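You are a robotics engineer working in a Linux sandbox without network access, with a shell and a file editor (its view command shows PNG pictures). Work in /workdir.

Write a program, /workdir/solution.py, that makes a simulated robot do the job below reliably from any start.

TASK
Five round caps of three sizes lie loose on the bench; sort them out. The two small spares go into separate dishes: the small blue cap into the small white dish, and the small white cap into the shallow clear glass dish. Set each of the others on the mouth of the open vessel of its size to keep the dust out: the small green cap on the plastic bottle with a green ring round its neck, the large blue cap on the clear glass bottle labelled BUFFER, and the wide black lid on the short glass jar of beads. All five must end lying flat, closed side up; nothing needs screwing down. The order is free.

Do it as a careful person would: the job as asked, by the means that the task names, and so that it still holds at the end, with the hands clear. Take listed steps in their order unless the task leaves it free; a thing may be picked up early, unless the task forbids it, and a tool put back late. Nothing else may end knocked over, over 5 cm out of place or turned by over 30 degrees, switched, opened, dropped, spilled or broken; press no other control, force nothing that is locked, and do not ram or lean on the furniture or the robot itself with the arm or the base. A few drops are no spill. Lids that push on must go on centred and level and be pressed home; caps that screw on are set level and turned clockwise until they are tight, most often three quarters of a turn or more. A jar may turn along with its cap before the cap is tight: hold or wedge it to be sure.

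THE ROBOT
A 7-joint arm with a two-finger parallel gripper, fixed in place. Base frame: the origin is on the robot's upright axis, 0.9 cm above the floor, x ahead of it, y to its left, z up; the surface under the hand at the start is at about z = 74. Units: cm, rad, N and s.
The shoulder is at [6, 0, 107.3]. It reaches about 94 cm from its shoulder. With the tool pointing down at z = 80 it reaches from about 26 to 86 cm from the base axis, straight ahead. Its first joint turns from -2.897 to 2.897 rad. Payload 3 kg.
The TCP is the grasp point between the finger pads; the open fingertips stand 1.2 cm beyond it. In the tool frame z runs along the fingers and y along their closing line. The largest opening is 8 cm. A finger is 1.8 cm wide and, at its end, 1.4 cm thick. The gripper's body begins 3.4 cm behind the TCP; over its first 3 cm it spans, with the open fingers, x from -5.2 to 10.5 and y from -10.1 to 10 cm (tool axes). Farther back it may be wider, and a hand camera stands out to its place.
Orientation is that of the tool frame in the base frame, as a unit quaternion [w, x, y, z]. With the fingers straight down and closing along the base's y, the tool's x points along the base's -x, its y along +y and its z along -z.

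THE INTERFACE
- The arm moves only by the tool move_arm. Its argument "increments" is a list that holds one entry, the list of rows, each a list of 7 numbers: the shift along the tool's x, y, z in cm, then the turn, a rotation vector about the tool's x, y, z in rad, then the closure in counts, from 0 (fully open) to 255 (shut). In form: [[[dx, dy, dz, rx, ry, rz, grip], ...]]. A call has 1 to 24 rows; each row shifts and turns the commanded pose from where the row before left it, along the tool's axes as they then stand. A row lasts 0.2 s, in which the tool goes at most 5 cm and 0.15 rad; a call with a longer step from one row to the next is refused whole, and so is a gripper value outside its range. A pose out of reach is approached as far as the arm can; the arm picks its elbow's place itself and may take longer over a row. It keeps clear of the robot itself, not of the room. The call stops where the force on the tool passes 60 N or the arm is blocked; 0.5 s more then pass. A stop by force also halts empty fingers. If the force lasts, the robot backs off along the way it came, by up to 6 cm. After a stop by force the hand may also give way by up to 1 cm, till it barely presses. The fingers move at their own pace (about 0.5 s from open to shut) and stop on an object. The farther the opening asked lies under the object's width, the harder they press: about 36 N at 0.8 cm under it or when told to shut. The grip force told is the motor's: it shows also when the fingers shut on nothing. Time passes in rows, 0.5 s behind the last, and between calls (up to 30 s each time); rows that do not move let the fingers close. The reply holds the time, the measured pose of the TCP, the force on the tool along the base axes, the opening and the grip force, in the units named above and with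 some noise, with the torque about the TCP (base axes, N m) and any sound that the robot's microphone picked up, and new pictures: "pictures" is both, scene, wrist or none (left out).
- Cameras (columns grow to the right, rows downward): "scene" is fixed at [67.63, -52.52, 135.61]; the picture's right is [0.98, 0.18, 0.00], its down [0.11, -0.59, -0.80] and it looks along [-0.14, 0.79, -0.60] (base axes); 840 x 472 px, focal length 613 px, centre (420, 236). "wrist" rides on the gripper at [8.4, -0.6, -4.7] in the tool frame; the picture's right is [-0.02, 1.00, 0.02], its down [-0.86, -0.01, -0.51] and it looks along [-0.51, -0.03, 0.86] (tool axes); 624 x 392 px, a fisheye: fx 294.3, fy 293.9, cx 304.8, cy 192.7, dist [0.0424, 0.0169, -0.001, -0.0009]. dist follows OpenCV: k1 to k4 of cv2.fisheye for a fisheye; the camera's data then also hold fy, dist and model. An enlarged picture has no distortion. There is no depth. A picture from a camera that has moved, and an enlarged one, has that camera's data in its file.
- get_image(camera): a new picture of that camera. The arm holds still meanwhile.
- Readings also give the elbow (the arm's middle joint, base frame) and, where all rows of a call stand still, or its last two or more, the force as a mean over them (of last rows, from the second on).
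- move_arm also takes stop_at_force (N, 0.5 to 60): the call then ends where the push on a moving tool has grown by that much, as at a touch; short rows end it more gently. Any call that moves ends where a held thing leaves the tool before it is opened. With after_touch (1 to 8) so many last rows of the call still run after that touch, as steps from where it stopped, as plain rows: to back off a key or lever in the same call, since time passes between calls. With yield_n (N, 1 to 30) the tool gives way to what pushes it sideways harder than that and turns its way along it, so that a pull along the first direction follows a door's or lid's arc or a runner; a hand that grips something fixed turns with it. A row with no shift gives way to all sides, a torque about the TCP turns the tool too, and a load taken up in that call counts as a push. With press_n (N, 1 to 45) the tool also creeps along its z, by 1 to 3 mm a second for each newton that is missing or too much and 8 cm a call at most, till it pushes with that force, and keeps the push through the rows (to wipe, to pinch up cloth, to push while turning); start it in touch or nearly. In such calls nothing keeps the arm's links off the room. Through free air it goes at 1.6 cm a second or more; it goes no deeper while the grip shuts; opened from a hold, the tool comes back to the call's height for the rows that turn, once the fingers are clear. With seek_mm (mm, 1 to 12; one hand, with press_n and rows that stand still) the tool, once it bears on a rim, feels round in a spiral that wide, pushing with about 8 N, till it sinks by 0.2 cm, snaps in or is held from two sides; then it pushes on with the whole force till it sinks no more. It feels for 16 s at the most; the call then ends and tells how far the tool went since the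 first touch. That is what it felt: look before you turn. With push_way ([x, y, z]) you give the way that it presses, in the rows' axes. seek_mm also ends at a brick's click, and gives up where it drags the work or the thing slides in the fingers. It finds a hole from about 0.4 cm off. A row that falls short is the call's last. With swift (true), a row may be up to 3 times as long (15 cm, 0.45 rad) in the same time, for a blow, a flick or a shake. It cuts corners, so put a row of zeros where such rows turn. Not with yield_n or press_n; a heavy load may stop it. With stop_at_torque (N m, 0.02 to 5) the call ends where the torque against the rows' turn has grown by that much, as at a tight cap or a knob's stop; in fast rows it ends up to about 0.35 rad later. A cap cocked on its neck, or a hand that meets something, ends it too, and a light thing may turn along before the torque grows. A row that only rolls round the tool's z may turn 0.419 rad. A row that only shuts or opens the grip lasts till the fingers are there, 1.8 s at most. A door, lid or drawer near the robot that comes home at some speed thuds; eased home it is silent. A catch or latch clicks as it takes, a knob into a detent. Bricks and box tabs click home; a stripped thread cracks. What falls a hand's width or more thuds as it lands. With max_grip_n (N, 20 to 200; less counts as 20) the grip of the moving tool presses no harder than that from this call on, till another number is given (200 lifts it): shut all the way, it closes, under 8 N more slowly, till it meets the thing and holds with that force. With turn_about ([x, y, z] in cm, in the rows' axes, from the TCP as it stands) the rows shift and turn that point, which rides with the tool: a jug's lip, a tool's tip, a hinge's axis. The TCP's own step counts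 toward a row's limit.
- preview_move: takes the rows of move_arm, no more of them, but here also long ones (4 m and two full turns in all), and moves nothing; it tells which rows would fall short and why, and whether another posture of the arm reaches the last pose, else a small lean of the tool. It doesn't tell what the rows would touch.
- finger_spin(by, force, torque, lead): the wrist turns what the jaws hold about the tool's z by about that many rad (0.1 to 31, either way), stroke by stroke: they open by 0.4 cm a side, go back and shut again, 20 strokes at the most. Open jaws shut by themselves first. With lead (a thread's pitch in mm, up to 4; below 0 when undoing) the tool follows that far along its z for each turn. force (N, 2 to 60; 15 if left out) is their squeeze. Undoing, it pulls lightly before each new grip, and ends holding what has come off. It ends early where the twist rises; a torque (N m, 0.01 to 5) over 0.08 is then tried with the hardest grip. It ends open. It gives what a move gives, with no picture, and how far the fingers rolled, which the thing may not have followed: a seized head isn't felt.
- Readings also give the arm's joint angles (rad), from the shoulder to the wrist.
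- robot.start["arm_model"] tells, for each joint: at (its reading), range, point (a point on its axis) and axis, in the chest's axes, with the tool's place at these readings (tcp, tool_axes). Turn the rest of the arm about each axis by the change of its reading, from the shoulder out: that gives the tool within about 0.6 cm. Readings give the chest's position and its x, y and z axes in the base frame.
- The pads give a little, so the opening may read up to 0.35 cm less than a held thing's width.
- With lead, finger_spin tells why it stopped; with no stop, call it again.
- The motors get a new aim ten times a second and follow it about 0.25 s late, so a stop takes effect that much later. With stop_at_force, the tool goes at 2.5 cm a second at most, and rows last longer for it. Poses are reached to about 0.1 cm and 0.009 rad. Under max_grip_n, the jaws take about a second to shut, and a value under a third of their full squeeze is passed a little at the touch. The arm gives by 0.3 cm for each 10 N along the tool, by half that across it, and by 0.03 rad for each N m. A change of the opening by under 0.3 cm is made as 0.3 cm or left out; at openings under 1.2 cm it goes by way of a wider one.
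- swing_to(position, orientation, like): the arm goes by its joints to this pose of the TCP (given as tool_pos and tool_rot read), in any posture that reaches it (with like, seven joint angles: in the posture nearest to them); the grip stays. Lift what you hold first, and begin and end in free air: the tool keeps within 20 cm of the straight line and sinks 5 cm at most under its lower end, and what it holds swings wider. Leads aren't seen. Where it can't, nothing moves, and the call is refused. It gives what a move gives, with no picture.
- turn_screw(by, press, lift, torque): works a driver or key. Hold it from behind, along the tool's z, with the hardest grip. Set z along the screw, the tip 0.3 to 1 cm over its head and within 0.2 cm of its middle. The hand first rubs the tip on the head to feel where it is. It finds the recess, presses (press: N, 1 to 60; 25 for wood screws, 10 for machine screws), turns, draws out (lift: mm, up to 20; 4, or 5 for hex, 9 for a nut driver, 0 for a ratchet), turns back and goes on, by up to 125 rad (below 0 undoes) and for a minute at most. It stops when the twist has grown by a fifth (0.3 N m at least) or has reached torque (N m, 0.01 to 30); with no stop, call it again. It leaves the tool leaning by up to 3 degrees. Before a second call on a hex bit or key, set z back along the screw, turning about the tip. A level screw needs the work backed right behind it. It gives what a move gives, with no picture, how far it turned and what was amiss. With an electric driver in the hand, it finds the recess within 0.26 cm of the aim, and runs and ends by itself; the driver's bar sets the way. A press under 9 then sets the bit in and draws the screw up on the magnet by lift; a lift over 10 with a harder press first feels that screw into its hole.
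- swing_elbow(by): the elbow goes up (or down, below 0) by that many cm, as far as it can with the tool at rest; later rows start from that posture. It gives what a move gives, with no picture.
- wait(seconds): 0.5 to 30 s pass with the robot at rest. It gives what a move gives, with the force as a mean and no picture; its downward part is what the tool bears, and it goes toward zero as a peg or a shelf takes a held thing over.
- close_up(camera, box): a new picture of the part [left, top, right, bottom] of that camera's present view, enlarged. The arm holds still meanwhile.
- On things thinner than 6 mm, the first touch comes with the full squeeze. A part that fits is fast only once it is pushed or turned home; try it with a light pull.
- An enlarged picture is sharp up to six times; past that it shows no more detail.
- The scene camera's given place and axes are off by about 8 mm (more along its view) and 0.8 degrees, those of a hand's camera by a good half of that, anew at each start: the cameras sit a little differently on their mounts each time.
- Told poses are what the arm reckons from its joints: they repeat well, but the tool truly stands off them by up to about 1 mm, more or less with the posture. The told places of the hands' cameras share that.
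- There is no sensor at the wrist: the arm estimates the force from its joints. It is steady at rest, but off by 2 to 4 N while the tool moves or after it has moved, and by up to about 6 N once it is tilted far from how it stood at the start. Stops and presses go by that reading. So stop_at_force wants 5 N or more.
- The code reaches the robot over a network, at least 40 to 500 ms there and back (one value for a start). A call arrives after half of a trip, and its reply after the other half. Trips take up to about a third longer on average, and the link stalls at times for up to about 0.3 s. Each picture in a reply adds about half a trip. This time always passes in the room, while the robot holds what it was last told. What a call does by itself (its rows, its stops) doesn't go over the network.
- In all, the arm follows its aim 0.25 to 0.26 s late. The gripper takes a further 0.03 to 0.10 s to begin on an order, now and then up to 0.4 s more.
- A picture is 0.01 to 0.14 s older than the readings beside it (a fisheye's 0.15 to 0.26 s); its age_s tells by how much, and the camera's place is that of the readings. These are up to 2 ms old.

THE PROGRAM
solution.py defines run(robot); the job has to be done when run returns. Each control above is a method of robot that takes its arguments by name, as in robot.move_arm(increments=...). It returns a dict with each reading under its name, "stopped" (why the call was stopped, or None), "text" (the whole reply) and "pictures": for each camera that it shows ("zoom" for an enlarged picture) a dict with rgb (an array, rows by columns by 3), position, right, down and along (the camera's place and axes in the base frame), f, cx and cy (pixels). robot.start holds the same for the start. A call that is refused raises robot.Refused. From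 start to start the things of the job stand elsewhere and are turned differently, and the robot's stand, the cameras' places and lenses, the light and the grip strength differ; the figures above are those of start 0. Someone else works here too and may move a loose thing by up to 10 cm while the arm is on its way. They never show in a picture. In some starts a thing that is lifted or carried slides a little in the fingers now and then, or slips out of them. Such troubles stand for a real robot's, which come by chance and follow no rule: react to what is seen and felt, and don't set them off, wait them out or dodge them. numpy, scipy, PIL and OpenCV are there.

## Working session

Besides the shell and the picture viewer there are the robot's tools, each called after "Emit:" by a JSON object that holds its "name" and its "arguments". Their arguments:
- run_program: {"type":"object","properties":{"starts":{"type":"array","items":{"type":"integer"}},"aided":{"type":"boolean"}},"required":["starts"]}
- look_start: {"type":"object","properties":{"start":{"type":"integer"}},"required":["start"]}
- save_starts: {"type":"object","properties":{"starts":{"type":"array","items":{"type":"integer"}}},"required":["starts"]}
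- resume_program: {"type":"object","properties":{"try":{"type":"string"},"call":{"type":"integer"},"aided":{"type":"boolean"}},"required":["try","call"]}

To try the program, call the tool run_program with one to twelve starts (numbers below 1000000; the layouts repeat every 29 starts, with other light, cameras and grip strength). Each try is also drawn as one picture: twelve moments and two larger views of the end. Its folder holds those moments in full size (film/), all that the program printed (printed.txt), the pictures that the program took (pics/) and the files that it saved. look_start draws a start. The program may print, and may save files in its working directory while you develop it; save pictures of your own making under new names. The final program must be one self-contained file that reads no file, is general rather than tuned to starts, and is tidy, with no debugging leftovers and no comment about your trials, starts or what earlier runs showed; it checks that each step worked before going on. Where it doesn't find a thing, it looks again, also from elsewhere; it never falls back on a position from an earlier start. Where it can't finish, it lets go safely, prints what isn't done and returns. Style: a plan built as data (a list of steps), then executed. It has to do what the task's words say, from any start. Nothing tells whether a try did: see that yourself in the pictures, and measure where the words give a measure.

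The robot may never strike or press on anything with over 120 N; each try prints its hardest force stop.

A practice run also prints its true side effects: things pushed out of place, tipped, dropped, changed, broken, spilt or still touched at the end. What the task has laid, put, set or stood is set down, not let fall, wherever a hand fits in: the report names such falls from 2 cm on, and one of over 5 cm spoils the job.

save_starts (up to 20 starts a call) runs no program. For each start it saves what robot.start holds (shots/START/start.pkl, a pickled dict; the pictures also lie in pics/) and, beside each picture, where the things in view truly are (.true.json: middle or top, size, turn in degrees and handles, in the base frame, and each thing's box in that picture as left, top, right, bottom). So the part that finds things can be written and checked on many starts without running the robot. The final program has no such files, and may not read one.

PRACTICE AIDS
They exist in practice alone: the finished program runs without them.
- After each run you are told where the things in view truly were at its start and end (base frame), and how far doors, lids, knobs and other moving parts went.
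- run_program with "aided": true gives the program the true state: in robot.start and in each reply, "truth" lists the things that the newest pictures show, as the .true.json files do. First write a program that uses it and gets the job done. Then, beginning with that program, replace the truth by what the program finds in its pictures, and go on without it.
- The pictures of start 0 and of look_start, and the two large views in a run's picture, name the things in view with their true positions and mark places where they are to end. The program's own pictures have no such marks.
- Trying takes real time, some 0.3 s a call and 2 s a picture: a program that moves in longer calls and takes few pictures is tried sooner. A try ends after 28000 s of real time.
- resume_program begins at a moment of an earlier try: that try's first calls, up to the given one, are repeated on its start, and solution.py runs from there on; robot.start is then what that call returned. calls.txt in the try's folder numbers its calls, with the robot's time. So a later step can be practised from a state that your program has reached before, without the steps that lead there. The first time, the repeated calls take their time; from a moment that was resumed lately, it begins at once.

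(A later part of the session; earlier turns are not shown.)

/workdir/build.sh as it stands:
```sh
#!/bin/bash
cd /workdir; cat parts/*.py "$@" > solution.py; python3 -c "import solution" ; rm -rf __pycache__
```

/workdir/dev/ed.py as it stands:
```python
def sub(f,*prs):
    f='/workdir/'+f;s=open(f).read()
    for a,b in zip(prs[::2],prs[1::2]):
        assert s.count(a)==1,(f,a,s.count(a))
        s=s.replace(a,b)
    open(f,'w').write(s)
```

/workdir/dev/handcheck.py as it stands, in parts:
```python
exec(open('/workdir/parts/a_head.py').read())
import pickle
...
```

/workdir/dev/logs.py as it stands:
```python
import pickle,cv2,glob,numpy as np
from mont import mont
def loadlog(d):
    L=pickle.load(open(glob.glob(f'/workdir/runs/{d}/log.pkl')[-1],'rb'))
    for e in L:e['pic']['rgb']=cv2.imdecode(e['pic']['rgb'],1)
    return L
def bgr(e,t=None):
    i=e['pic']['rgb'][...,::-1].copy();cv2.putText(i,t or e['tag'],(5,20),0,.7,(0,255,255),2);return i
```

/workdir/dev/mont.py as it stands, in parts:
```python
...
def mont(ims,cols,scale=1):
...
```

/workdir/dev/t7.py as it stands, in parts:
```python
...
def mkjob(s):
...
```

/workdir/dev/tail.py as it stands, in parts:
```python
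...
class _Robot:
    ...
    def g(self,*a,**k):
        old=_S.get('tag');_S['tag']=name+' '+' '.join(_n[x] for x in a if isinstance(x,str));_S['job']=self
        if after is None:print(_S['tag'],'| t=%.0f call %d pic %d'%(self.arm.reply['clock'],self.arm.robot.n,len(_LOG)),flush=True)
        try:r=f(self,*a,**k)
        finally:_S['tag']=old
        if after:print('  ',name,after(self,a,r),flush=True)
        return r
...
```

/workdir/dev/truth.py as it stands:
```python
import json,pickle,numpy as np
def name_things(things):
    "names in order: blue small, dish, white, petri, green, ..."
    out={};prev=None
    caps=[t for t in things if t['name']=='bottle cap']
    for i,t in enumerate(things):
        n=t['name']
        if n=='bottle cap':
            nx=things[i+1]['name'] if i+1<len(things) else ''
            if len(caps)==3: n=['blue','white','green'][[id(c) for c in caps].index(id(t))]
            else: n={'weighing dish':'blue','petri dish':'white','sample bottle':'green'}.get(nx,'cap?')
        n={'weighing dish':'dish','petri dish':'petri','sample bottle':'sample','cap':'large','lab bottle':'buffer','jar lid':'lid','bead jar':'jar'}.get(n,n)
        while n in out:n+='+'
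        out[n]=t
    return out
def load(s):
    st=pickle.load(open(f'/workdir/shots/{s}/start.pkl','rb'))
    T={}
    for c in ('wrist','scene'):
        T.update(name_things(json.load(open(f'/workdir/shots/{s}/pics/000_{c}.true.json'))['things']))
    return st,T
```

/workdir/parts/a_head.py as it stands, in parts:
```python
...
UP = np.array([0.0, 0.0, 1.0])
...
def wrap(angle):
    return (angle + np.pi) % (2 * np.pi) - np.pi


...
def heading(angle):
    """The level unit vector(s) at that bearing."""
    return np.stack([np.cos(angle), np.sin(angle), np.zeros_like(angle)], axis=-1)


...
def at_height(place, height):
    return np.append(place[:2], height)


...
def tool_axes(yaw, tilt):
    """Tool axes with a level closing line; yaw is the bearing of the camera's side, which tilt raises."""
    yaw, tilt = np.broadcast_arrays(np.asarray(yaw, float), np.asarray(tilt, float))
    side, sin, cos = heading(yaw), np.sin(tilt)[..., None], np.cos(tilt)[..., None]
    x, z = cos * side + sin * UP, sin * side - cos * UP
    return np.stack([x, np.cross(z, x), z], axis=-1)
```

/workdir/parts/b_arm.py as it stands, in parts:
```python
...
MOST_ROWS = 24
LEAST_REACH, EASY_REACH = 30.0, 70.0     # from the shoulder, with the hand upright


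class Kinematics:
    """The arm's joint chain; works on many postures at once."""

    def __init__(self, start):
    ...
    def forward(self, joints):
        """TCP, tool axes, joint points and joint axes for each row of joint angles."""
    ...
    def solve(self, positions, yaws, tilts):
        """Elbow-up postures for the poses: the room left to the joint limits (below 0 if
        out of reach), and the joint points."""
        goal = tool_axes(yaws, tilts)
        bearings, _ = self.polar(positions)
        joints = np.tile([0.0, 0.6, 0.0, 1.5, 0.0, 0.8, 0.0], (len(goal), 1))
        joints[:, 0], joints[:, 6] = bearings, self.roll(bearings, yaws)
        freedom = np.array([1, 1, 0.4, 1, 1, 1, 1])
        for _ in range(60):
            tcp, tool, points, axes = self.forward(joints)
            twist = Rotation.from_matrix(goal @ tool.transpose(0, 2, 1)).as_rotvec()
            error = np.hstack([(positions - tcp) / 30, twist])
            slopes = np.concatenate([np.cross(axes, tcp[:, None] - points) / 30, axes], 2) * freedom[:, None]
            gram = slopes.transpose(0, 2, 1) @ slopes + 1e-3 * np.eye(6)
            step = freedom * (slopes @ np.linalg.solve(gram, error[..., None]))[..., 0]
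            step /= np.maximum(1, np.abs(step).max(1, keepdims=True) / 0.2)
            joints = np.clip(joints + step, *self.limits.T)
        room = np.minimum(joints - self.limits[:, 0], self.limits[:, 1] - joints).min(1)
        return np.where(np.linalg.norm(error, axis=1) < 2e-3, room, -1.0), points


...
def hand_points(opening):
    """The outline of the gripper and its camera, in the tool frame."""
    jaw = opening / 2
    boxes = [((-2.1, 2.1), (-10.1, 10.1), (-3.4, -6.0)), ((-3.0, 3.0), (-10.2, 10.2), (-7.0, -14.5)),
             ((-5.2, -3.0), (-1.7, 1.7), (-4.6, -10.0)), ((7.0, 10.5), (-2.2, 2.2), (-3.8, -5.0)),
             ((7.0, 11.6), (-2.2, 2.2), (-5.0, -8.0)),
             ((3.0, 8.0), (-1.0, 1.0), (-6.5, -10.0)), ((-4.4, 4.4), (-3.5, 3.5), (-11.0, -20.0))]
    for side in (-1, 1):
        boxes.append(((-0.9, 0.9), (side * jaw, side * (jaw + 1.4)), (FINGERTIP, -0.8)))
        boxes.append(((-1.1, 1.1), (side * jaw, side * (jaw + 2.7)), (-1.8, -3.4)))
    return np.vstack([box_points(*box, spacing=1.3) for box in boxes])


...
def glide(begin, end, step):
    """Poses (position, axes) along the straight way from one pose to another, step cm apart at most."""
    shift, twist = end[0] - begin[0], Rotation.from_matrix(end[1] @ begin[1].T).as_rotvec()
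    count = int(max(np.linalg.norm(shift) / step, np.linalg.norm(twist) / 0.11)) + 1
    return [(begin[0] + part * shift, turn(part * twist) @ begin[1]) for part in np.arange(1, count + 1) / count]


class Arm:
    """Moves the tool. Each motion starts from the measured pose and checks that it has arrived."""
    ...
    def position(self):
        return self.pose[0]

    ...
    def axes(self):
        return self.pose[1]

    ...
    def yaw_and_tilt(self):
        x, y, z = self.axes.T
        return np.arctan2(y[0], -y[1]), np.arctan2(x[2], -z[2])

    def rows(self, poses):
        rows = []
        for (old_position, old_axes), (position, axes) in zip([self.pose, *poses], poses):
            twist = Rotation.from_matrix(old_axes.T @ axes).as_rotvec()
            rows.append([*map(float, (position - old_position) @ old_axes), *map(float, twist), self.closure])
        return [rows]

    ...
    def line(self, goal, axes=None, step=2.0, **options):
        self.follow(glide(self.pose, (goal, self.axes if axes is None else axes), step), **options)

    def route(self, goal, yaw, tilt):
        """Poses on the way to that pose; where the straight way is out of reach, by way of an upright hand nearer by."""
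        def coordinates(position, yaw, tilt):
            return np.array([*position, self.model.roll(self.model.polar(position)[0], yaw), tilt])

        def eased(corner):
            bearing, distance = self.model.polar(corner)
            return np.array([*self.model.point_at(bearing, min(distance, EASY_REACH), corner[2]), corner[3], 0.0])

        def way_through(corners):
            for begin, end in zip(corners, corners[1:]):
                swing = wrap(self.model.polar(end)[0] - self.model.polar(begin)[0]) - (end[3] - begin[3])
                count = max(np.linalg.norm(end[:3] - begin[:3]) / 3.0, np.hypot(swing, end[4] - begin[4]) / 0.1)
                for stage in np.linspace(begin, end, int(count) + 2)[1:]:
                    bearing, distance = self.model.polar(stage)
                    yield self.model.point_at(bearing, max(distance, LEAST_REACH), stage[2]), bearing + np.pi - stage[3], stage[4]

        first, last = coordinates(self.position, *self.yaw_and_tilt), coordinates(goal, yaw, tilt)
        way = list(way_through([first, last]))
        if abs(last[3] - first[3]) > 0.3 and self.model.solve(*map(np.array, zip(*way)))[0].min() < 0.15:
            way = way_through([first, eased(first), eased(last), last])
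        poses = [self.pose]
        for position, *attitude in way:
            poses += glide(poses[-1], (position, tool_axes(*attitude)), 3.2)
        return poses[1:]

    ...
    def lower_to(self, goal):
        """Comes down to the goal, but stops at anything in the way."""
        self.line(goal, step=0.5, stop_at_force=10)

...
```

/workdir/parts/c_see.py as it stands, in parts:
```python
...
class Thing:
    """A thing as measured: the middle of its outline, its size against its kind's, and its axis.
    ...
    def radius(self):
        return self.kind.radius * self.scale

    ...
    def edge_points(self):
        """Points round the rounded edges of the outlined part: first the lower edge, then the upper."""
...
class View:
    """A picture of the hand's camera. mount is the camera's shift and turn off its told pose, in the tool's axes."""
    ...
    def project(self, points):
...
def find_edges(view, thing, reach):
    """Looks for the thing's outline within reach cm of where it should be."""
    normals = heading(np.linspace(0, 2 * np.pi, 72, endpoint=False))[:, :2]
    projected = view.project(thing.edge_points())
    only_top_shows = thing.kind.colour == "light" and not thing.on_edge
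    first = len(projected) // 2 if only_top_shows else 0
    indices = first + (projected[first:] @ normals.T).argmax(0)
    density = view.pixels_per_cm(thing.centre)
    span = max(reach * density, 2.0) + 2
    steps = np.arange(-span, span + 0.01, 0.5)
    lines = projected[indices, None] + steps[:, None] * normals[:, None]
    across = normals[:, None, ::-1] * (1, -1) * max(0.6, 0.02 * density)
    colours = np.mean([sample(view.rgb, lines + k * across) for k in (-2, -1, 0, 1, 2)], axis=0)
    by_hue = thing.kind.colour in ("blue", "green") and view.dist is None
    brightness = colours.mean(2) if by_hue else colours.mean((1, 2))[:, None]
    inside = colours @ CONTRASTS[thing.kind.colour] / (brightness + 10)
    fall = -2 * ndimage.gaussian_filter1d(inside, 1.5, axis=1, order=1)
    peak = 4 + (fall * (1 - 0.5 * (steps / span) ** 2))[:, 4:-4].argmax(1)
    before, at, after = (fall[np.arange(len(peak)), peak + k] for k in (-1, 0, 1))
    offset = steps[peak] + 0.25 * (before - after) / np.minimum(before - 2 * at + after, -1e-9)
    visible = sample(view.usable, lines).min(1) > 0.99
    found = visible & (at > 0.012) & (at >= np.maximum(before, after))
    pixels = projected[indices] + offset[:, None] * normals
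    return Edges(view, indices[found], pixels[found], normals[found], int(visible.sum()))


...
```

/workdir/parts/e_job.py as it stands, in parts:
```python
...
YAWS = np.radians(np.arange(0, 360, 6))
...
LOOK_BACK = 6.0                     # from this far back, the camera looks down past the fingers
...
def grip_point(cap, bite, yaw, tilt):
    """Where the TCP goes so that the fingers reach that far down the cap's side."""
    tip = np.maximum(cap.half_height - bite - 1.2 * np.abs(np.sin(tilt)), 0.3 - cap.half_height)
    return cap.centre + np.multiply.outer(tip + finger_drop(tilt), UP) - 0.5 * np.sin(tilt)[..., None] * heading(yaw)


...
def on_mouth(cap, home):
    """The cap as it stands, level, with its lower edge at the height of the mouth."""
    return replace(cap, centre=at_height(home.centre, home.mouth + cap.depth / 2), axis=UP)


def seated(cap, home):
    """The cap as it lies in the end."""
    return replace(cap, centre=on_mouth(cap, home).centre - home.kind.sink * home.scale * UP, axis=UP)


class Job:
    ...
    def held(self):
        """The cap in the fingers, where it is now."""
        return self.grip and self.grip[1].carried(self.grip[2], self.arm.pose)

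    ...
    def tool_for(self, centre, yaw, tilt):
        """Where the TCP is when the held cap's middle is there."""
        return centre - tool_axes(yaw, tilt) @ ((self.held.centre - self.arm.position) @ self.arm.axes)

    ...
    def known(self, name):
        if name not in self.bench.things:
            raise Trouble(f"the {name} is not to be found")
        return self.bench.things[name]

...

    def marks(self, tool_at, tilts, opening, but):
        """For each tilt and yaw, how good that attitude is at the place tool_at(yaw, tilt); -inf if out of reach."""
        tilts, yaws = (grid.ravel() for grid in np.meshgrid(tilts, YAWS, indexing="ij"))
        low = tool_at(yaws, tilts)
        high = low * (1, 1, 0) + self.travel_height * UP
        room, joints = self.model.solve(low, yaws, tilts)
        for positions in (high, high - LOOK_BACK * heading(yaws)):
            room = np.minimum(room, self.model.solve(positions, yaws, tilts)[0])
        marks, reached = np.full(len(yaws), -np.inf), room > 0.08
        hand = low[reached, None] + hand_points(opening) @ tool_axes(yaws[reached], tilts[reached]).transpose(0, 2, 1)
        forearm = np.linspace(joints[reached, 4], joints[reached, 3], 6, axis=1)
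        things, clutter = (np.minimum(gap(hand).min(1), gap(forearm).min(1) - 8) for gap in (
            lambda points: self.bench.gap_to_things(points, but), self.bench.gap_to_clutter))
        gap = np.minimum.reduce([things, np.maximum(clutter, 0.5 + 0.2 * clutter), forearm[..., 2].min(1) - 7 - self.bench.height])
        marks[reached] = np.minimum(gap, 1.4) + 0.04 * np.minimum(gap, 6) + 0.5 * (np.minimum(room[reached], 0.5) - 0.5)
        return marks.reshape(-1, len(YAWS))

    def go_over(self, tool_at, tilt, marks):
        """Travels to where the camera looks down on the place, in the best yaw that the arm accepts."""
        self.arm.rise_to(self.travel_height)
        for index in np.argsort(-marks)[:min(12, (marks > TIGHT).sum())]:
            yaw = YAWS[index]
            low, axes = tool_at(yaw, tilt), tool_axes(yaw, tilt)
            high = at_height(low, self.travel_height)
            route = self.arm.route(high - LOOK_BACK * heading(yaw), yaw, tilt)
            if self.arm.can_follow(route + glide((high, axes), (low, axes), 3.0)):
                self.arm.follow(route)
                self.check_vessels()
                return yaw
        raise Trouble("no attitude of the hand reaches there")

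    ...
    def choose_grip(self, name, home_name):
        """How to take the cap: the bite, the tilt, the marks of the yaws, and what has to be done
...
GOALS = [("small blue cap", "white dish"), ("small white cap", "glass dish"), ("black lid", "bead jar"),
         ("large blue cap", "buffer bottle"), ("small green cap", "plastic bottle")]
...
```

View /workdir/runs/016_start1/film.png

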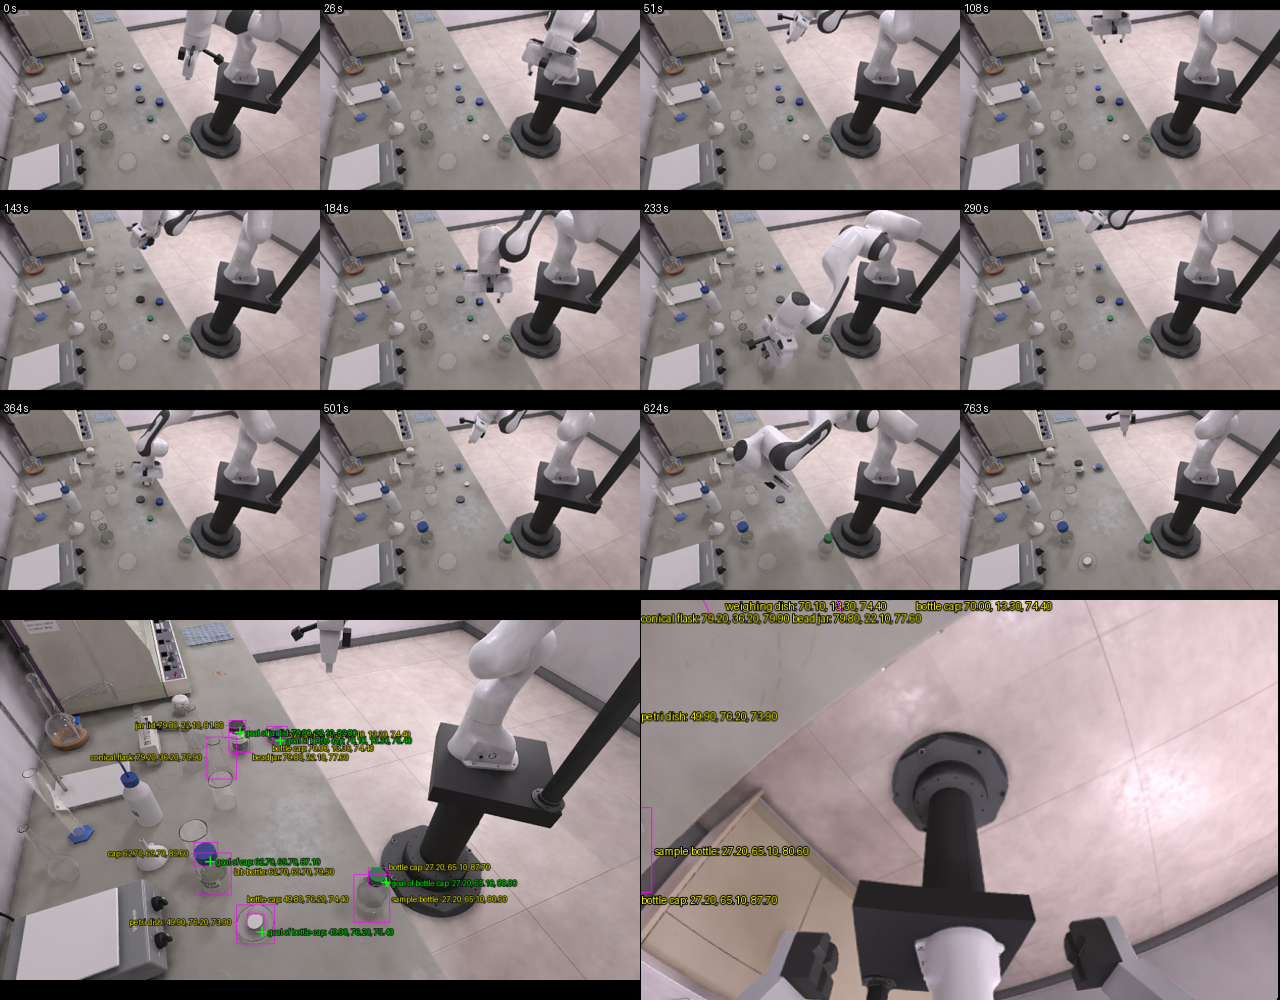

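```bash
cd /workdir && cat > dev/x3.py <<'E'

def run(robot):
    np.set_printoptions(precision=2,suppress=True,linewidth=200)
    arm=Arm(robot)
    def show(tag):
        r=arm.reply;q=np.array(r['joint angles']);P=arm.model.forward(q[None])[2][0]
        print(tag,arm.position,np.degrees(arm.yaw_and_tilt),'q',q,'elbow',r['elbow'],'wrist',P[4],r['stopped'])
    show('a');y,t=arm.yaw_and_tilt
    room,P=arm.model.solve(arm.position[None],np.array([y]),np.array([t]));print(room,P[0,3],P[0,4])
    arm.reply=robot.swing_elbow(by=30);show('b');print(arm.reply['text'][:300])
    for k in range(3):
        arm.line(arm.position+7*UP);show('up')
    for k in range(3):
        arm.lower_to(arm.position-7*UP);show('down')
    print(robot.preview_move(increments=arm.rows(glide(arm.pose,(arm.position+7*UP,arm.axes),2)))['text'])
E
./build.sh dev/x3.py; sed -n 153,176p runs/016_start1/calls.txt | tr '\n' ';'
```

```text
153 205.3 s close_up;154 208.0 s move_arm;155 208.1 s preview_move;156 213.6 s move_arm;157 219.2 s move_arm;158 223.4 s move_arm;159 224.5 s wait;160 224.7 s get_image;161 225.9 s wait;162 226.0 s close_up;163 227.6 s move_arm;164 233.0 s move_arm;165 234.4 s move_arm;166 235.6 s wait;167 235.7 s close_up;168 236.8 s move_arm;169 238.0 s wait;170 238.1 s close_up;171 239.3 s move_arm;172 240.3 s move_arm;173 244.2 s move_arm;174 245.8 s wait;175 248.4 s move_arm;176 250.1 s wait;
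```

Emit:
{"name": "resume_program", "arguments": {"try": "016_start1", "call": 170, "aided": true}}

```text
start 1: the program ran to its end; ended at 255 s after 8 calls; force stops 0; side effects: sample is still touched; picture: runs/017_start1/film.png
truly, at the start (base frame, cm): bottle cap middle [62.8, 32.2, 74.0], turned -46.0 degrees; weighing dish middle [70.1, 13.3, 74.4], turned 175.0 degrees; bottle cap middle [37.2, 60.1, 74.0], turned -27.0 degrees; petri dish middle [49.9, 76.2, 73.9], turned 144.0 degrees; bottle cap middle [48.2, 51.3, 74.0], turned -40.0 degrees; sample bottle middle [27.6, 64.5, 80.6], turned -26.0 degrees; cap middle [46.8, 39.2, 74.5], turned -85.0 degrees; lab bottle middle [62.6, 69.7, 79.5], turned -171.0 degrees; jar lid middle [58.0, 40.5, 74.0], turned -56.0 degrees; bead jar middle [79.7, 22.1, 77.6], turned -166.0 degrees
truly, at the end (base frame, cm): bottle cap middle [70.0, 13.3, 74.4], turned 110.0 degrees; weighing dish middle [70.1, 13.3, 74.4], turned 175.0 degrees; bottle cap middle [49.8, 76.1, 74.4], turned -87.0 degrees; petri dish middle [49.9, 76.2, 73.9], turned 144.0 degrees; sample bottle middle [27.5, 64.6, 80.6], turned -27.0 degrees; cap middle [46.8, 39.2, 74.5], turned -85.0 degrees; lab bottle middle [62.6, 69.7, 79.5], turned -171.0 degrees; jar lid middle [58.0, 40.5, 74.0], turned -56.0 degrees; bead jar middle [79.7, 22.1, 77.6], turned -166.0 degrees; stirrer plate heat dial middle [64.8, 86.1, 77.8], turned to 270.0 degrees (shut 270.0, open 0.0); stirrer plate stir dial middle [70.1, 79.7, 77.8], turned to 0.0 degrees (shut 0.0, open 180.0); lab beaker middle [70.3, 63.2, 77.9], turned 0.0 degrees; lab balance tare button middle [57.3, 100.8, 78.9], slid to -0.0 (shut 0.0,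 open 0.2); stirrer plate middle [77.6, 91.2, 77.9], turned -50.0 degrees; funnel middle [81.5, 68.1, 77.3], turned -48.0 degrees; lab beaker middle [72.5, 45.9, 77.9], turned -16.0 degrees
truly, parts that move: top bench drawer slides from 0 (shut) to 439 (open) mm: 0 at the start, 0 to 0 on the way, 0 at the end; stirrer plate stir dial turns from 0 (shut) to 180 (open) degrees: 0 at the start, 0 to 0 on the way, 0 at the end; stirrer plate heat dial turns from 270 (shut) to 0 (open) degrees: 270 at the start, 270 to 270 on the way, 270 at the end; dial turns from 0 (shut) to 355 (open) degrees: 0 at the start, 0 to 0 on the way, 0 at the end; left glassware cupboard door turns from 0 (shut) to 108 (open) degrees: 0 at the start, 0 to 0 on the way, 0 at the end; second bench drawer slides from 0 (shut) to 439 (open) mm: 0 at the start, 0 to 0 on the way, 0 at the end; lab balance tare button slides from 0 (shut) to 2 (open) mm: -0 at the start, -0 to -0 on the way, -0 at the end; lab balance side door slides from 0 (shut) to 100 (open) mm: 0 at the start, 0 to 0 on the way, 0 at the end
a [49.68 75.99 77.92] [48.21 33.99] q [ 1.03  1.38  0.04  0.78 -0.36  0.42 -2.67] elbow [22.5, 28.09, 105.11] wrist [40.58 59.86 90.64] None
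[0.35] [ 21.77  28.53 105.18] [40.06 60.07 90.56]
b [49.68 75.99 77.92] [48.13 33.91] q [ 1.03  1.38  0.04  0.78 -0.36  0.42 -2.67] elbow [22.5, 28.09, 105.11] wrist [40.58 59.86 90.64] None
clock: 239.2
tool_pos: [49.68, 75.99, 77.92]
tool_rot: [-0.12, 0.874, 0.39, 0.266]
ft_force: [1.8, -0.5, 0.2]
torque: [0.02, 0.22, 0.2]
width: 3.21
grip_force: 23.4
joint angles: [1.028, 1.384, 0.045, 0.775, -0.358, 0.421, -2.672]
elbow: [22.5, 28.09, 105.11]
out of reach, approached as far as the a
up [49.7 76.  84.8] [48.13 33.91] q [ 1.03  1.19  0.03  0.95 -0.32  0.43 -2.69] elbow [22.39, 28.0, 111.4] wrist [40.58 59.88 97.53] None
up [49.74 75.98 91.79] [48.05 33.83] q [ 1.02  1.05  0.06  1.02 -0.33  0.5  -2.71] elbow [22.12, 27.09, 115.79] wrist [ 40.44  59.94 104.45] None
up [49.74 76.02 98.81] [48.13 33.91] q [ 1.    0.96  0.09  1.02 -0.32  0.61 -2.73] elbow [21.79, 26.18, 118.8] wrist [ 40.22  60.09 111.51] None
down [49.68 76.14 91.87] [48.08 33.96] q [ 1.01  1.06  0.08  1.01 -0.35  0.51 -2.69] elbow [22.3, 26.99, 115.69] wrist [ 40.42  60.08 104.63] None
down [49.75 76.12 84.84] [48.21 33.99] q [ 1.03  1.2   0.03  0.94 -0.32  0.44 -2.69] elbow [22.4, 27.99, 111.21] wrist [40.56 60.02 97.52] None
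down [49.73 76.11 77.75] [48.03 33.93] q [ 1.03  1.4   0.03  0.75 -0.33  0.43 -2.69] elbow [22.4, 28.1, 104.5] wrist [40.6  59.99 90.54] None
every row is in reach
```

```bash
cd /workdir/dev && cat > t9.py <<'E'
exec(open('load.py').read())
import json
from truth import load
F=np.array([(0,-1,5.4),(0,2,5.4),(0,5,5.4),(0,8.5,5.4),(5,8,4.8),(10,8,4.8),(15,7,4.8),(19,4,5.6),(24,1,6),(29,0,6),(34,0,6)])
ims=[]
def dr(im,P,K,q):
    v=View(P,np.eye(3),np.zeros(6));tcp,tool,pts,ax=K.forward(np.array([q]));k=2;im=cv2.resize(im,None,fx=k,fy=k,interpolation=cv2.INTER_CUBIC)
    for b,s,r in F:
        m=pts[0,4]-b*ax[0,4]+s*ax[0,5];cv2.circle(im,tuple((v.project(m)*k).astype(int).tolist()),int(k*r*v.focal[0]/((m-v.position)@v.axes[:,2])),(0,0,255),1,cv2.LINE_AA)
    for p in v.project(tcp+hand_points(8)@tool[0].T):cv2.circle(im,tuple((p*k).astype(int).tolist()),0,(0,200,0),-1)
    c=(v.project(pts[0,4])*k).astype(int);im=cv2.copyMakeBorder(im,400,400,400,400,0);return im[c[1]+130:c[1]+730,c[0]+100:c[0]+700]
st,T=load(1);K=Kinematics(st);P=st['pictures']['scene']
fs=sorted(glob.glob('/workdir/runs/017_start1/film/*'));print(fs[:20])
im=cv2.imread(fs[0]);print(im.shape);ims.append(dr(cv2.resize(im,(840,472)),P,K,[1.028,1.384,0.045,0.775,-0.358,0.421,-2.672]))
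for s in range(29):
    st,T=load(s);K=Kinematics(st);P=st['pictures']['scene'];v=View(P,np.eye(3),np.zeros(6));c=v.project(K.points[4])
    if c[1]>35 and len(ims)<3:ims.append(dr(P['rgb'][...,::-1].copy(),P,K,K.at))
cv2.imwrite('m1.png',mont(ims,3))
ims=[]
for d in('016_start8','016_start12','016_start14','016_start1','016_start7'):
    L=loadlog(d);o=open(f'/workdir/runs/{d}/out.txt').read();import re
    for i in re.findall(r'check_grip white.*pic (\d+)',o)[:2]:ims.append(cv2.resize(bgr(L[int(i)],d+' '+i),(400,400)))
cv2.imwrite('m2.png',mont(ims,5))
E
python3 t9.py
```

```text
['/workdir/runs/017_start1/film/00_0s.png', '/workdir/runs/017_start1/film/01_19s.png', '/workdir/runs/017_start1/film/02_32s.png', '/workdir/runs/017_start1/film/03_51s.png', '/workdir/runs/017_start1/film/04_64s.png', '/workdir/runs/017_start1/film/05_84s.png', '/workdir/runs/017_start1/film/06_114s.png', '/workdir/runs/017_start1/film/07_143s.png', '/workdir/runs/017_start1/film/08_162s.png', '/workdir/runs/017_start1/film/09_195s.png', '/workdir/runs/017_start1/film/10_219s.png', '/workdir/runs/017_start1/film/11_255s.png']
(400, 640, 3)
```

View /workdir/dev/m1.png

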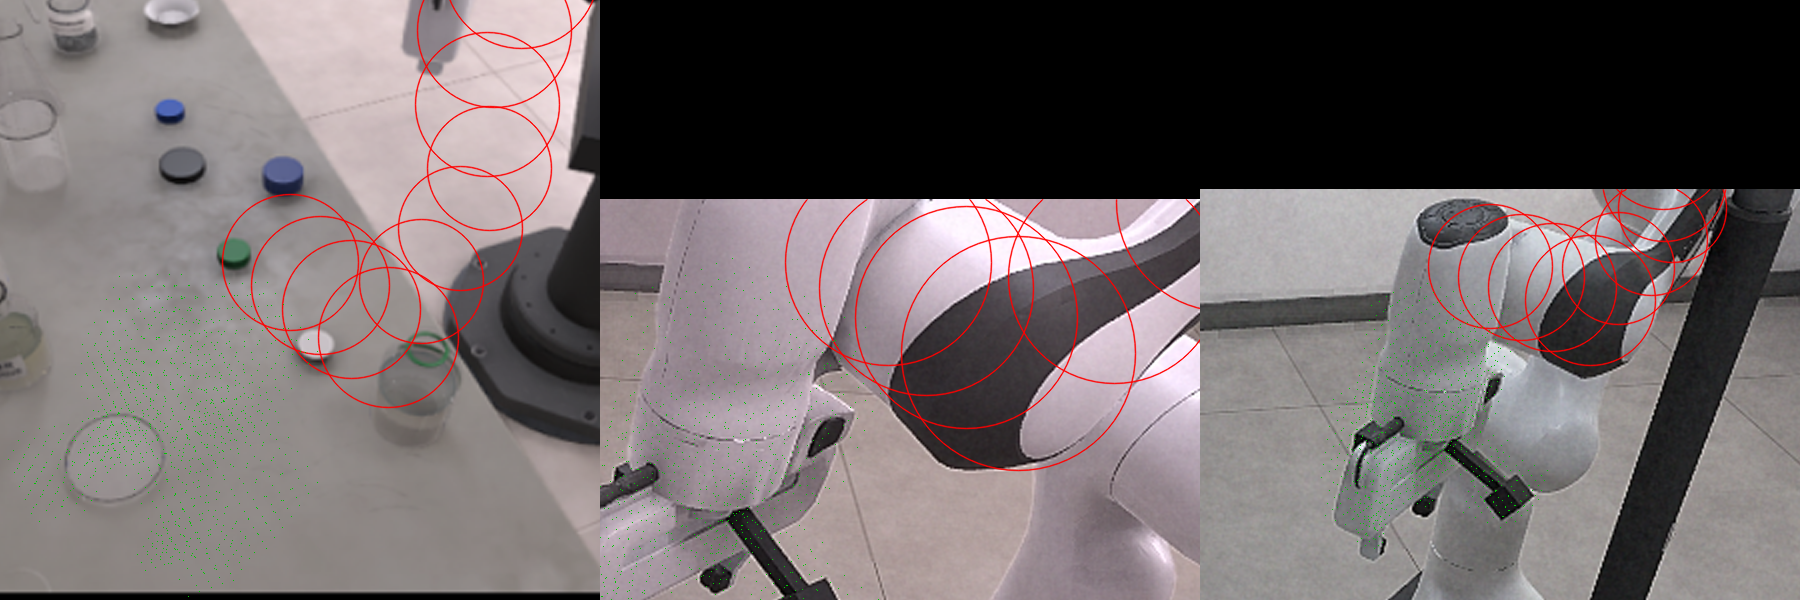

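View /workdir/dev/m2.png

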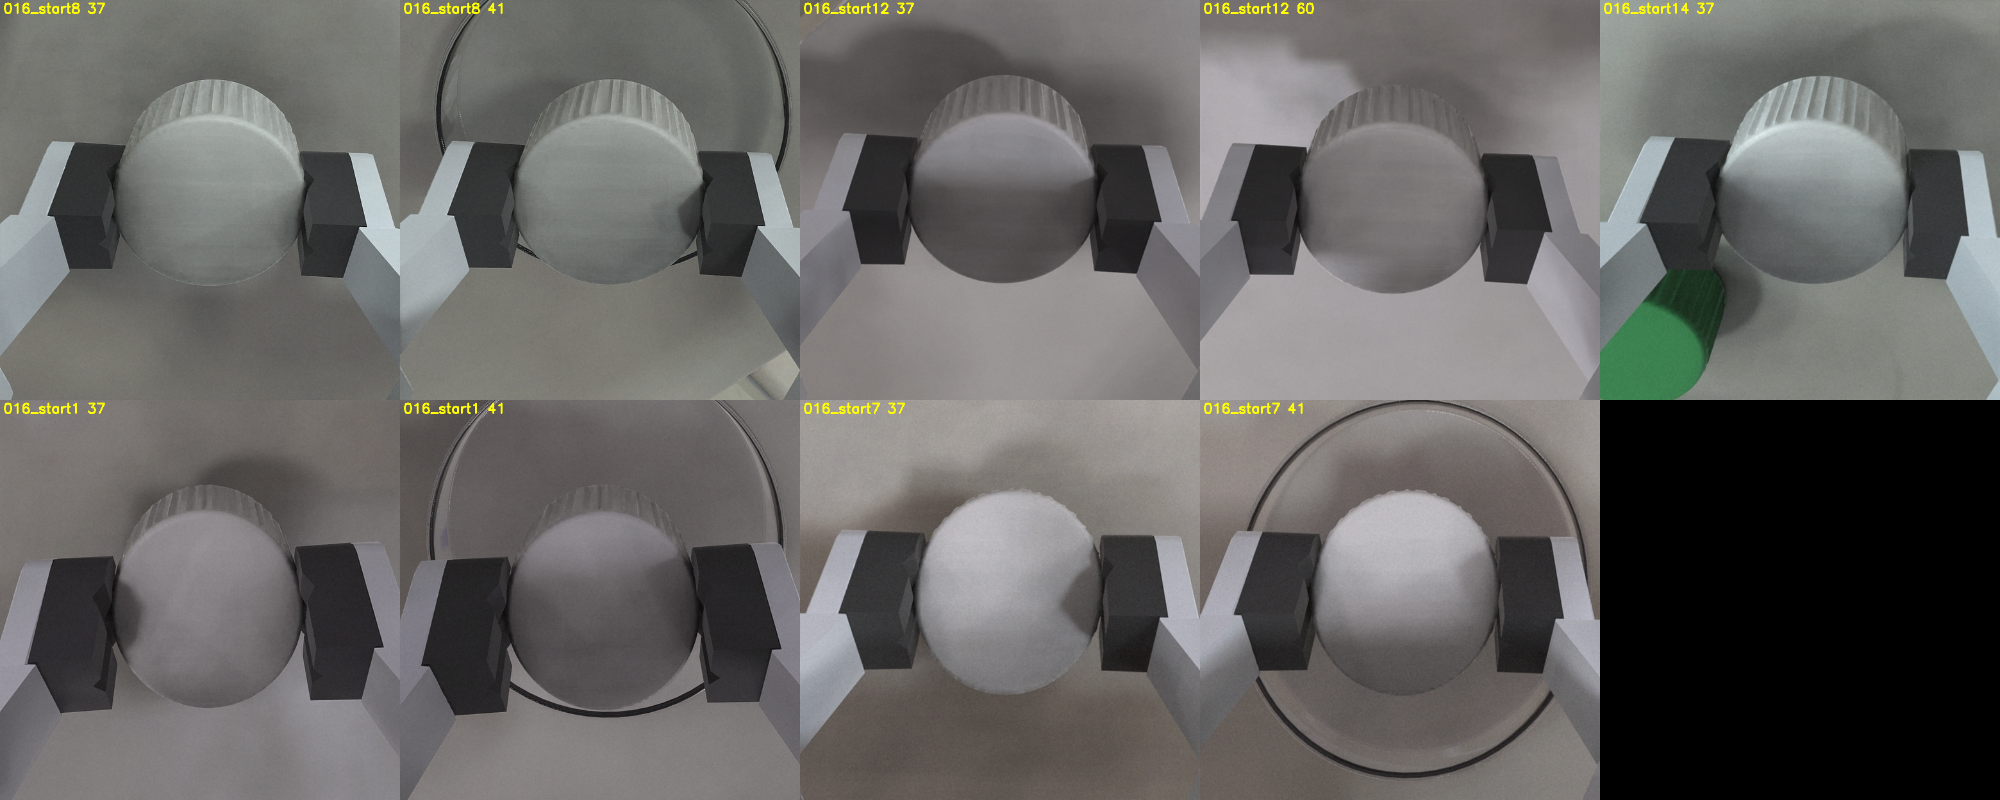

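```bash
cd /workdir && python3 - <<'E'
import sys;sys.path.insert(0,'dev')
from ed import sub
sub('parts/a_head.py','''    return np.stack([x, np.cross(z, x), z], axis=-1)
''','''    return np.stack([x, np.cross(z, x), z], axis=-1)


def attitude(axes):
    """The yaw and tilt of these tool axes."""
    return np.arctan2(axes[..., 0, 1], -axes[..., 1, 1]), np.arctan2(axes[..., 2, 0], -axes[..., 2, 2])
''')
sub('parts/b_arm.py','''        x, y, z = self.axes.T
        return np.arctan2(y[0], -y[1]), np.arctan2(x[2], -z[2])''','''        return attitude(self.axes)''',
'''with the hand upright
''','''with the hand upright

# Balls that enclose the forearm, which holds the wrist from one side: how far behind the wrist, how far aside, radius.
FOREARM = np.array([(0, -1, 5.4), (0, 2, 5.4), (0, 5, 5.4), (0, 8.5, 5.8), (5, 8, 5), (10, 8, 5), (15, 7, 5),
                    (19, 4, 5.8), (24, 1, 6.2), (29, 0, 6.2), (34, 0, 6.2)])
''','''out of reach), and the joint points."""''','''out of reach), and the joint angles."""''',
'''room, -1.0), points
''','''room, -1.0), joints

    def forearm(self, joints):
        """The middles of the forearm's balls for each row of joint angles."""
        _, _, points, axes = self.forward(joints)
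        return points[:, 4, None] - FOREARM[:, :1] * axes[:, 4, None] + FOREARM[:, 1:2] * axes[:, 5, None]
''','((-4.4, 4.4), (-3.5, 3.5), (-11.0, -20.0))','((-4.4, 4.4), (-4.0, 4.0), (-11.0, -28.0))',
'''        for position, *attitude in way:
            poses += glide(poses[-1], (position, tool_axes(*attitude)), 3.2)''','''        for position, *angles in way:
            poses += glide(poses[-1], (position, tool_axes(*angles)), 3.2)''')
sub('parts/c_see.py','''    only_top_shows = thing.kind.colour == "light" and not thing.on_edge
    first = len(projected) // 2 if only_top_shows else 0
    indices = first + (projected[first:] @ normals.T).argmax(0)
''','''    reaches, half = projected @ normals.T, len(projected) // 2
    indices, upper_edge = reaches.argmax(0), half + reaches[half:].argmax(0)
    white_cap = (thing.kind.colour, thing.kind.form) == ("light", "cap")
    shaded = white_cap and view.dist is None      # near the hand it may look lighter or darker than the bench
    if shaded:
        indices, normals = np.concatenate([indices, upper_edge]), np.vstack([normals, normals])
    elif white_cap and not thing.on_edge:
        indices = upper_edge
''','''axis=1, order=1)
''','''axis=1, order=1)
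    if shaded:
        fall = np.abs(ndimage.gaussian_filter1d(fall, 1.5, axis=1))
''')
s=open('parts/e_job.py').read()
def rep(a,b,new):
    global s
    i=s.index(a);j=s.index(b,i) if b else len(s);s=s[:i]+new+s[j:]
rep('    def marks(','    def go_over','''    def gaps(self, positions, yaws, tilts, outline, but=()):
        """For each pose, the gap between the arm (with that outline of the hand) and all else, and the joints' room."""
        room, joints = self.model.solve(positions, yaws, tilts)
        hand = positions[:, None] + outline @ tool_axes(yaws, tilts).transpose(0, 2, 1)
        forearm, radii = self.model.forearm(joints), FOREARM[:, 2] + 0.5
        things, clutter = (np.minimum(gap(hand).min(1), (gap(forearm) - radii).min(1))
                           for gap in (partial(self.bench.gap_to_things, but=but), self.bench.gap_to_clutter))
        clutter = np.maximum(clutter, 0.5 + 0.2 * clutter)      # the map shows the clutter larger than it is
        return np.minimum.reduce([things, clutter, (forearm[..., 2] - radii).min(1) - self.bench.height]), room

    def marks(self, tool_at, tilts, opening, but):
        """For each tilt and yaw, how good that attitude is at the place tool_at(yaw, tilt); -inf if out of reach."""
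        tilts, yaws = (grid.ravel() for grid in np.meshgrid(tilts, YAWS, indexing="ij"))
        low = tool_at(yaws, tilts)
        high = low * (1, 1, 0) + self.travel_height * UP
        gap, room = self.gaps(low, yaws, tilts, hand_points(opening), but)
        for positions in (high, high - LOOK_BACK * heading(yaws)):
            room = np.minimum(room, self.model.solve(positions, yaws, tilts)[0])
        marks = np.minimum(gap, 1.4) + 0.04 * np.minimum(gap, 6) + 0.5 * (np.minimum(room, 0.5) - 0.5)
        return np.where(room > 0.08, marks, -np.inf).reshape(-1, len(YAWS))

    def kept_low(self, route, margin=2):
        """The route with the held cap as near to the bench as the things on it allow, so that it cannot fall far."""
        positions, axes = map(np.array, zip(self.arm.pose, *route))
        cap = (self.held.edge_points()[::10] - self.arm.position) @ self.arm.axes
        outline = np.vstack([hand_points(self.arm.width), cap])
        needed, free = np.full(len(axes), self.travel_height), np.ones(len(axes), bool)
        for height in np.linspace(self.travel_height, self.bench.height + 1.5 - (axes[:, 2] @ cap.T).min(), 12)[1:]:
            gap, room = self.gaps(positions * (1, 1, 0) + height * UP, *attitude(axes), outline)
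            free &= (gap > margin) & (room > 0.08)
            needed[free] = height
        needed[-1] = max(needed[-1], positions[-1, 2])
        needed = ndimage.grey_closing(ndimage.maximum_filter1d(needed, 3), 5)
        poses = [self.arm.pose]
        for position, height, turned in zip(positions, needed, axes):
            poses += glide(poses[-1], (at_height(position, height), turned), 2.0)
        return poses[1:]

''')
open('parts/e_job.py','w').write(s)
E
cd dev; cat > t10.py <<'E'
exec(open('t7.py').read().split("if __name__")[0])
def setpose(j,p,A,w):
    x,y,z,q=Rotation.from_matrix(A).as_quat();j.arm.reply=dict(tool_pos=p,tool_rot=[q,x,y,z],width=w)
_col=Thing.columns;EX=[0]
Thing.columns=lambda s:[(x,y,r+(EX[0] if s.kind.form=='vessel' else 0),t) for x,y,r,t in _col(s)]
for s in range(int(sys.argv[1]),29,2):
    j,T=mkjob(s);o=f'{s:2d}'
    for name,hn in GOALS:
        EX[0]=0
        try:bite,tilt,m,rem=j.choose_grip(name,hn)
        except Trouble as e:o+=' | NONE';continue
        cap,home=j.known(name),j.known(hn);yaw=YAWS[m.argmax()];A=tool_axes(yaw,tilt);g=grip_point(cap,bite,yaw,tilt)
        j.grip=name,j.bench.things.pop(name),(g,A);setpose(j,g+2*UP,A,2*cap.radius)
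        ta=partial(j.tool_for,seated(cap,home).centre);pm=j.marks(ta,[tilt],2*cap.radius+1.4,[hn])[0]
        y2=YAWS[(pm-.06*np.abs(wrap(YAWS-yaw))).argmax()]
        goal=j.tool_for(on_mouth(cap,home).centre,y2,tilt)+2.5*UP-LOOK_BACK*heading(y2);o+=' | %2d %.1f %.1f%s:'%(np.degrees(tilt)+.1,m.max(),pm.max(),'R' if rem else '')
        for EX[0] in(0,3,6):
            P=np.array([p for p,_ in j.kept_low(j.arm.route(goal,y2,tilt))]);o+=' %4.1f'%(P[:,2]-g[2]).mean()
        j.grip=None;j.bench.things[name]=seated(cap,home)
    print(o,flush=True)
E
(python3 t10.py 0 > /tmp/a0 & python3 t10.py 1 > /tmp/a1; wait); cat /tmp/a0 /tmp/a1 | sort -n
```

```text
 0 | 20 1.5 1.6:  3.7  5.0  6.9 | 20 1.6 1.6:  3.8  8.7 11.0 | 20 1.6 1.6:  7.2 10.1 10.1 | 20 1.6 1.6:  6.2 10.9 12.4 | 20 1.6 1.6:  7.1  9.4 12.0
 1 | 20 1.6 1.6:  5.7  6.1  8.7 | NONE | 20 1.6 1.6:  6.6  7.5  8.2 | 35 1.6 1.6:  7.1  7.5  7.9 | 20 1.6 1.6: 11.2 13.0 14.2
 2 | 20 1.5 1.5:  4.9  4.9  4.9 | NONE | 20 1.6 1.6:  9.6 11.0 11.8 | 20 1.6 1.6:  9.2 13.4 14.8 | 20 1.5 1.6: 10.7 13.2 14.9
 3 | 20 1.5 1.5:  6.3  9.4 10.5 | 20 1.5 1.6:  4.7  6.0  8.2 | 40 1.3 1.6:  9.2  9.2 11.2 | 20 1.6 1.6: 12.5 13.6 14.4 | 20 1.6 1.6: 10.4 11.9 13.1
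 4 | 20 1.6 1.6:  3.5  3.5  3.5 | 20 1.5 1.6:  4.2  6.5 11.1 | 20 1.5 1.5:  9.5  9.5  9.5 | 20 1.5 1.6: 13.0 13.7 14.3 | 20 1.6 1.6: 10.1 11.8 14.1
 5 | 20 1.6 1.5:  3.3  3.3  4.2 | 20 1.5 1.6:  2.2  2.2  4.0 | 20 1.5 1.6: 10.0 10.0 10.0 | 20 1.6 1.6:  9.3 12.3 14.4 | 30 1.4 1.6: 13.7 16.4 16.6
 6 | 20 1.6 1.6:  3.5  3.5  4.3 | 20 1.6 1.6:  4.1  4.1  6.9 | 20 1.6 1.6: 10.1 10.9 11.4 | 20 1.6 1.6:  9.7 12.5 14.6 | 20 1.6 1.6:  8.4 11.1 14.7
 7 | 20 1.5 1.6:  4.5  4.5  4.5 | 50 1.4 1.4:  2.3  9.7 12.7 | 20 1.5 1.6:  9.4 10.6 11.6 | 20 1.6 1.6:  6.6  9.5 12.1 | 20 1.6 1.6: 10.2 12.7 14.1
 8 | 20 1.4 1.6:  7.6  9.2 10.0 | 20 1.5 1.6:  5.9  9.4 10.9 | 40 1.0 1.6: 11.9 12.4 13.2 | 20 1.5 1.6: 12.6 13.5 14.0 | 20 1.6 1.6: 10.1 13.5 15.3
 9 | 20 1.6 1.6:  6.2  7.1 10.5 | 20 1.5 1.6:  6.3  9.3 12.5 | 20 1.5 1.6:  9.5  9.5  9.5 | 30 1.6 1.5:  8.5 11.1 14.3 | 20 1.6 1.6: 10.7 13.4 14.3
10 | 20 1.6 1.6:  4.9  4.9  6.3 | 20 1.6 1.6:  5.0  6.1  9.6 | 20 1.5 1.6:  9.5 10.3 10.3 | 20 1.5 1.6: 11.0 11.9 13.9 | 20 1.6 1.6: 10.6 11.3 12.3
11 | 20 1.5 1.6:  7.2  9.4  9.4 | 20 1.6 1.6:  4.7  8.6  9.1 | 25 1.3 1.6: 10.4 11.1 11.9 | 20 1.5 1.6:  9.6 12.3 12.5 | 20 1.6 1.6: 12.1 14.2 14.7
12 | 20 1.6 1.6:  3.1  3.1  3.1 | 50 1.4 1.6: 13.3 15.4 16.5 | 20 1.6 1.6:  9.3  9.7 10.8 | 20 1.5 1.6: 11.2 12.6 13.7 | 40 1.5 1.6: 14.8 15.6 16.3
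13 | 20 1.5 1.6:  3.0  5.7  6.4 | 20 1.6 1.6:  3.0  4.7  6.7 | 20 1.6 1.6:  7.3 10.2 10.2 | 20 1.5 1.6: 15.7 15.7 15.7 | 20 1.6 1.6: 13.4 14.9 15.6
14 | 20 0.8 1.5: 11.4 11.4 11.4 | 20 1.5 1.6:  2.6  2.6  3.6 | 20 1.5 1.6:  8.1  9.9  9.9 | 20 1.6 1.6: 10.1 13.0 13.6 | 20 1.5 1.6: 13.4 15.2 16.7
15 | 20 1.5 1.6:  4.0  4.9 10.1 | 25 1.6 1.6:  2.1  2.1  2.3 | 20 1.6 1.6:  9.6 10.5 11.2 | 20 1.5 1.6: 14.1 15.0 15.0 | 45 1.6 1.6:  5.8  7.9 14.2
16 | 20 1.6 1.6:  3.1  3.1  3.1 | 20 1.5 1.6:  3.9  5.8  8.4 | 20 1.5 1.6:  9.2  9.2  9.2 | 20 1.6 1.6: 11.1 12.8 13.7 | 30 1.6 1.6: 12.4 13.7 14.8
17 | 20 1.5 1.6:  9.1 10.2 11.0 | 35 1.5 1.6: 11.7 14.6 16.3 | 20 1.6 1.6: 11.2 13.5 15.3 | 20 1.6 1.6: 11.2 13.2 14.3 | 20 1.6 1.6: 13.9 15.4 16.5
18 | 20 1.6 1.6:  3.9  3.9  5.7 | 20 1.6 1.6:  3.9  3.9  4.5 | 25 0.9 1.6: 11.7 12.6 14.1 | 20 1.5 1.6: 10.8 13.2 13.4 | 20 1.5 1.6: 10.4 13.4 15.7
19 | 20 1.6 1.6:  2.7  2.7  2.7 | 35 1.5 1.4:  7.3 12.0 15.3 | 20 1.5 1.6: 10.0 10.0 10.0 | 20 1.6 1.6:  7.9  9.3 10.6 | 20 1.6 1.6: 14.8 16.2 16.6
20 | 20 1.3 1.6:  8.0  9.0 10.3 | 20 1.6 1.6:  3.5  3.5  5.4 | 20 1.5 1.5:  6.3  7.0 10.3 | 20 1.6 1.6:  9.1 11.8 12.7 | 20 1.5 1.6: 13.1 14.8 14.9
21 | 20 1.5 1.6:  7.4  9.2 10.2 | 20 1.6 1.6:  2.6  2.6  3.7 | 20 1.5 1.6:  7.5 10.1 11.1 | 20 1.6 1.6:  6.9 10.9 13.0 | 20 1.5 1.6: 12.1 14.1 14.8
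22 | 20 1.6 1.6:  3.7  3.7  3.7 | 20 1.6 1.6:  3.7  6.4 10.4 | 20 1.6 1.6:  7.3 10.2 10.2 | 20 1.6 1.6:  5.0  7.0  8.6 | 20 1.6 1.6: 10.6 14.2 14.7
23 | 20 1.5 1.5:  4.9  5.2  8.0 | 20 1.6 1.6:  4.5  5.8  8.6 | 20 1.6 1.6:  8.0 10.3 10.6 | 20 1.6 1.6: 14.7 15.9 16.7 | 20 1.6 1.6: 11.5 14.4 15.8
24 | 20 1.6 1.6:  9.2  9.2  9.2 | 20 1.6 1.6:  3.1  3.1  5.0 | 20 1.5 1.6:  8.3  8.3  9.1 | 20 1.6 1.6: 13.0 14.2 15.3 | 20 1.5 1.6: 13.5 16.2 16.3
25 | 20 1.5 1.6:  3.3  5.7  6.7 | 20 1.6 1.6:  2.3  2.3  2.3 | 20 1.5 1.6: 10.2 11.1 11.9 | 20 1.6 1.6:  8.3 10.0 11.2 | 40 1.6 1.6:  8.7 13.3 14.8
26 | 12 0.9 1.6:  5.0  6.6  7.1 | 20 1.6 1.6:  3.7  3.7  3.7 | 20 1.5 1.6: 10.0 10.0 10.0 | 20 1.5 1.6: 11.4 13.5 13.5 | 20 1.6 1.6:  9.0 12.5 14.6
27 | 20 1.6 1.6:  3.8  4.4  5.2 | 20 1.5 1.6:  4.9  5.9  7.5 | 20 1.4 1.6:  8.0 10.7 10.7 | 20 1.4 1.6: 12.5 13.3 13.3 | 30 1.3 1.6: 11.8 15.5 16.5
28 | 20 1.6 1.6:  2.6  2.6  2.6 | 20 1.6 1.5:  2.6  2.9  7.6 | 20 1.5 1.5:  9.4 10.5 13.0 | 20 1.5 1.6: 11.9 13.7 15.2 | 30 1.5 1.6: 13.7 14.0 14.0
```

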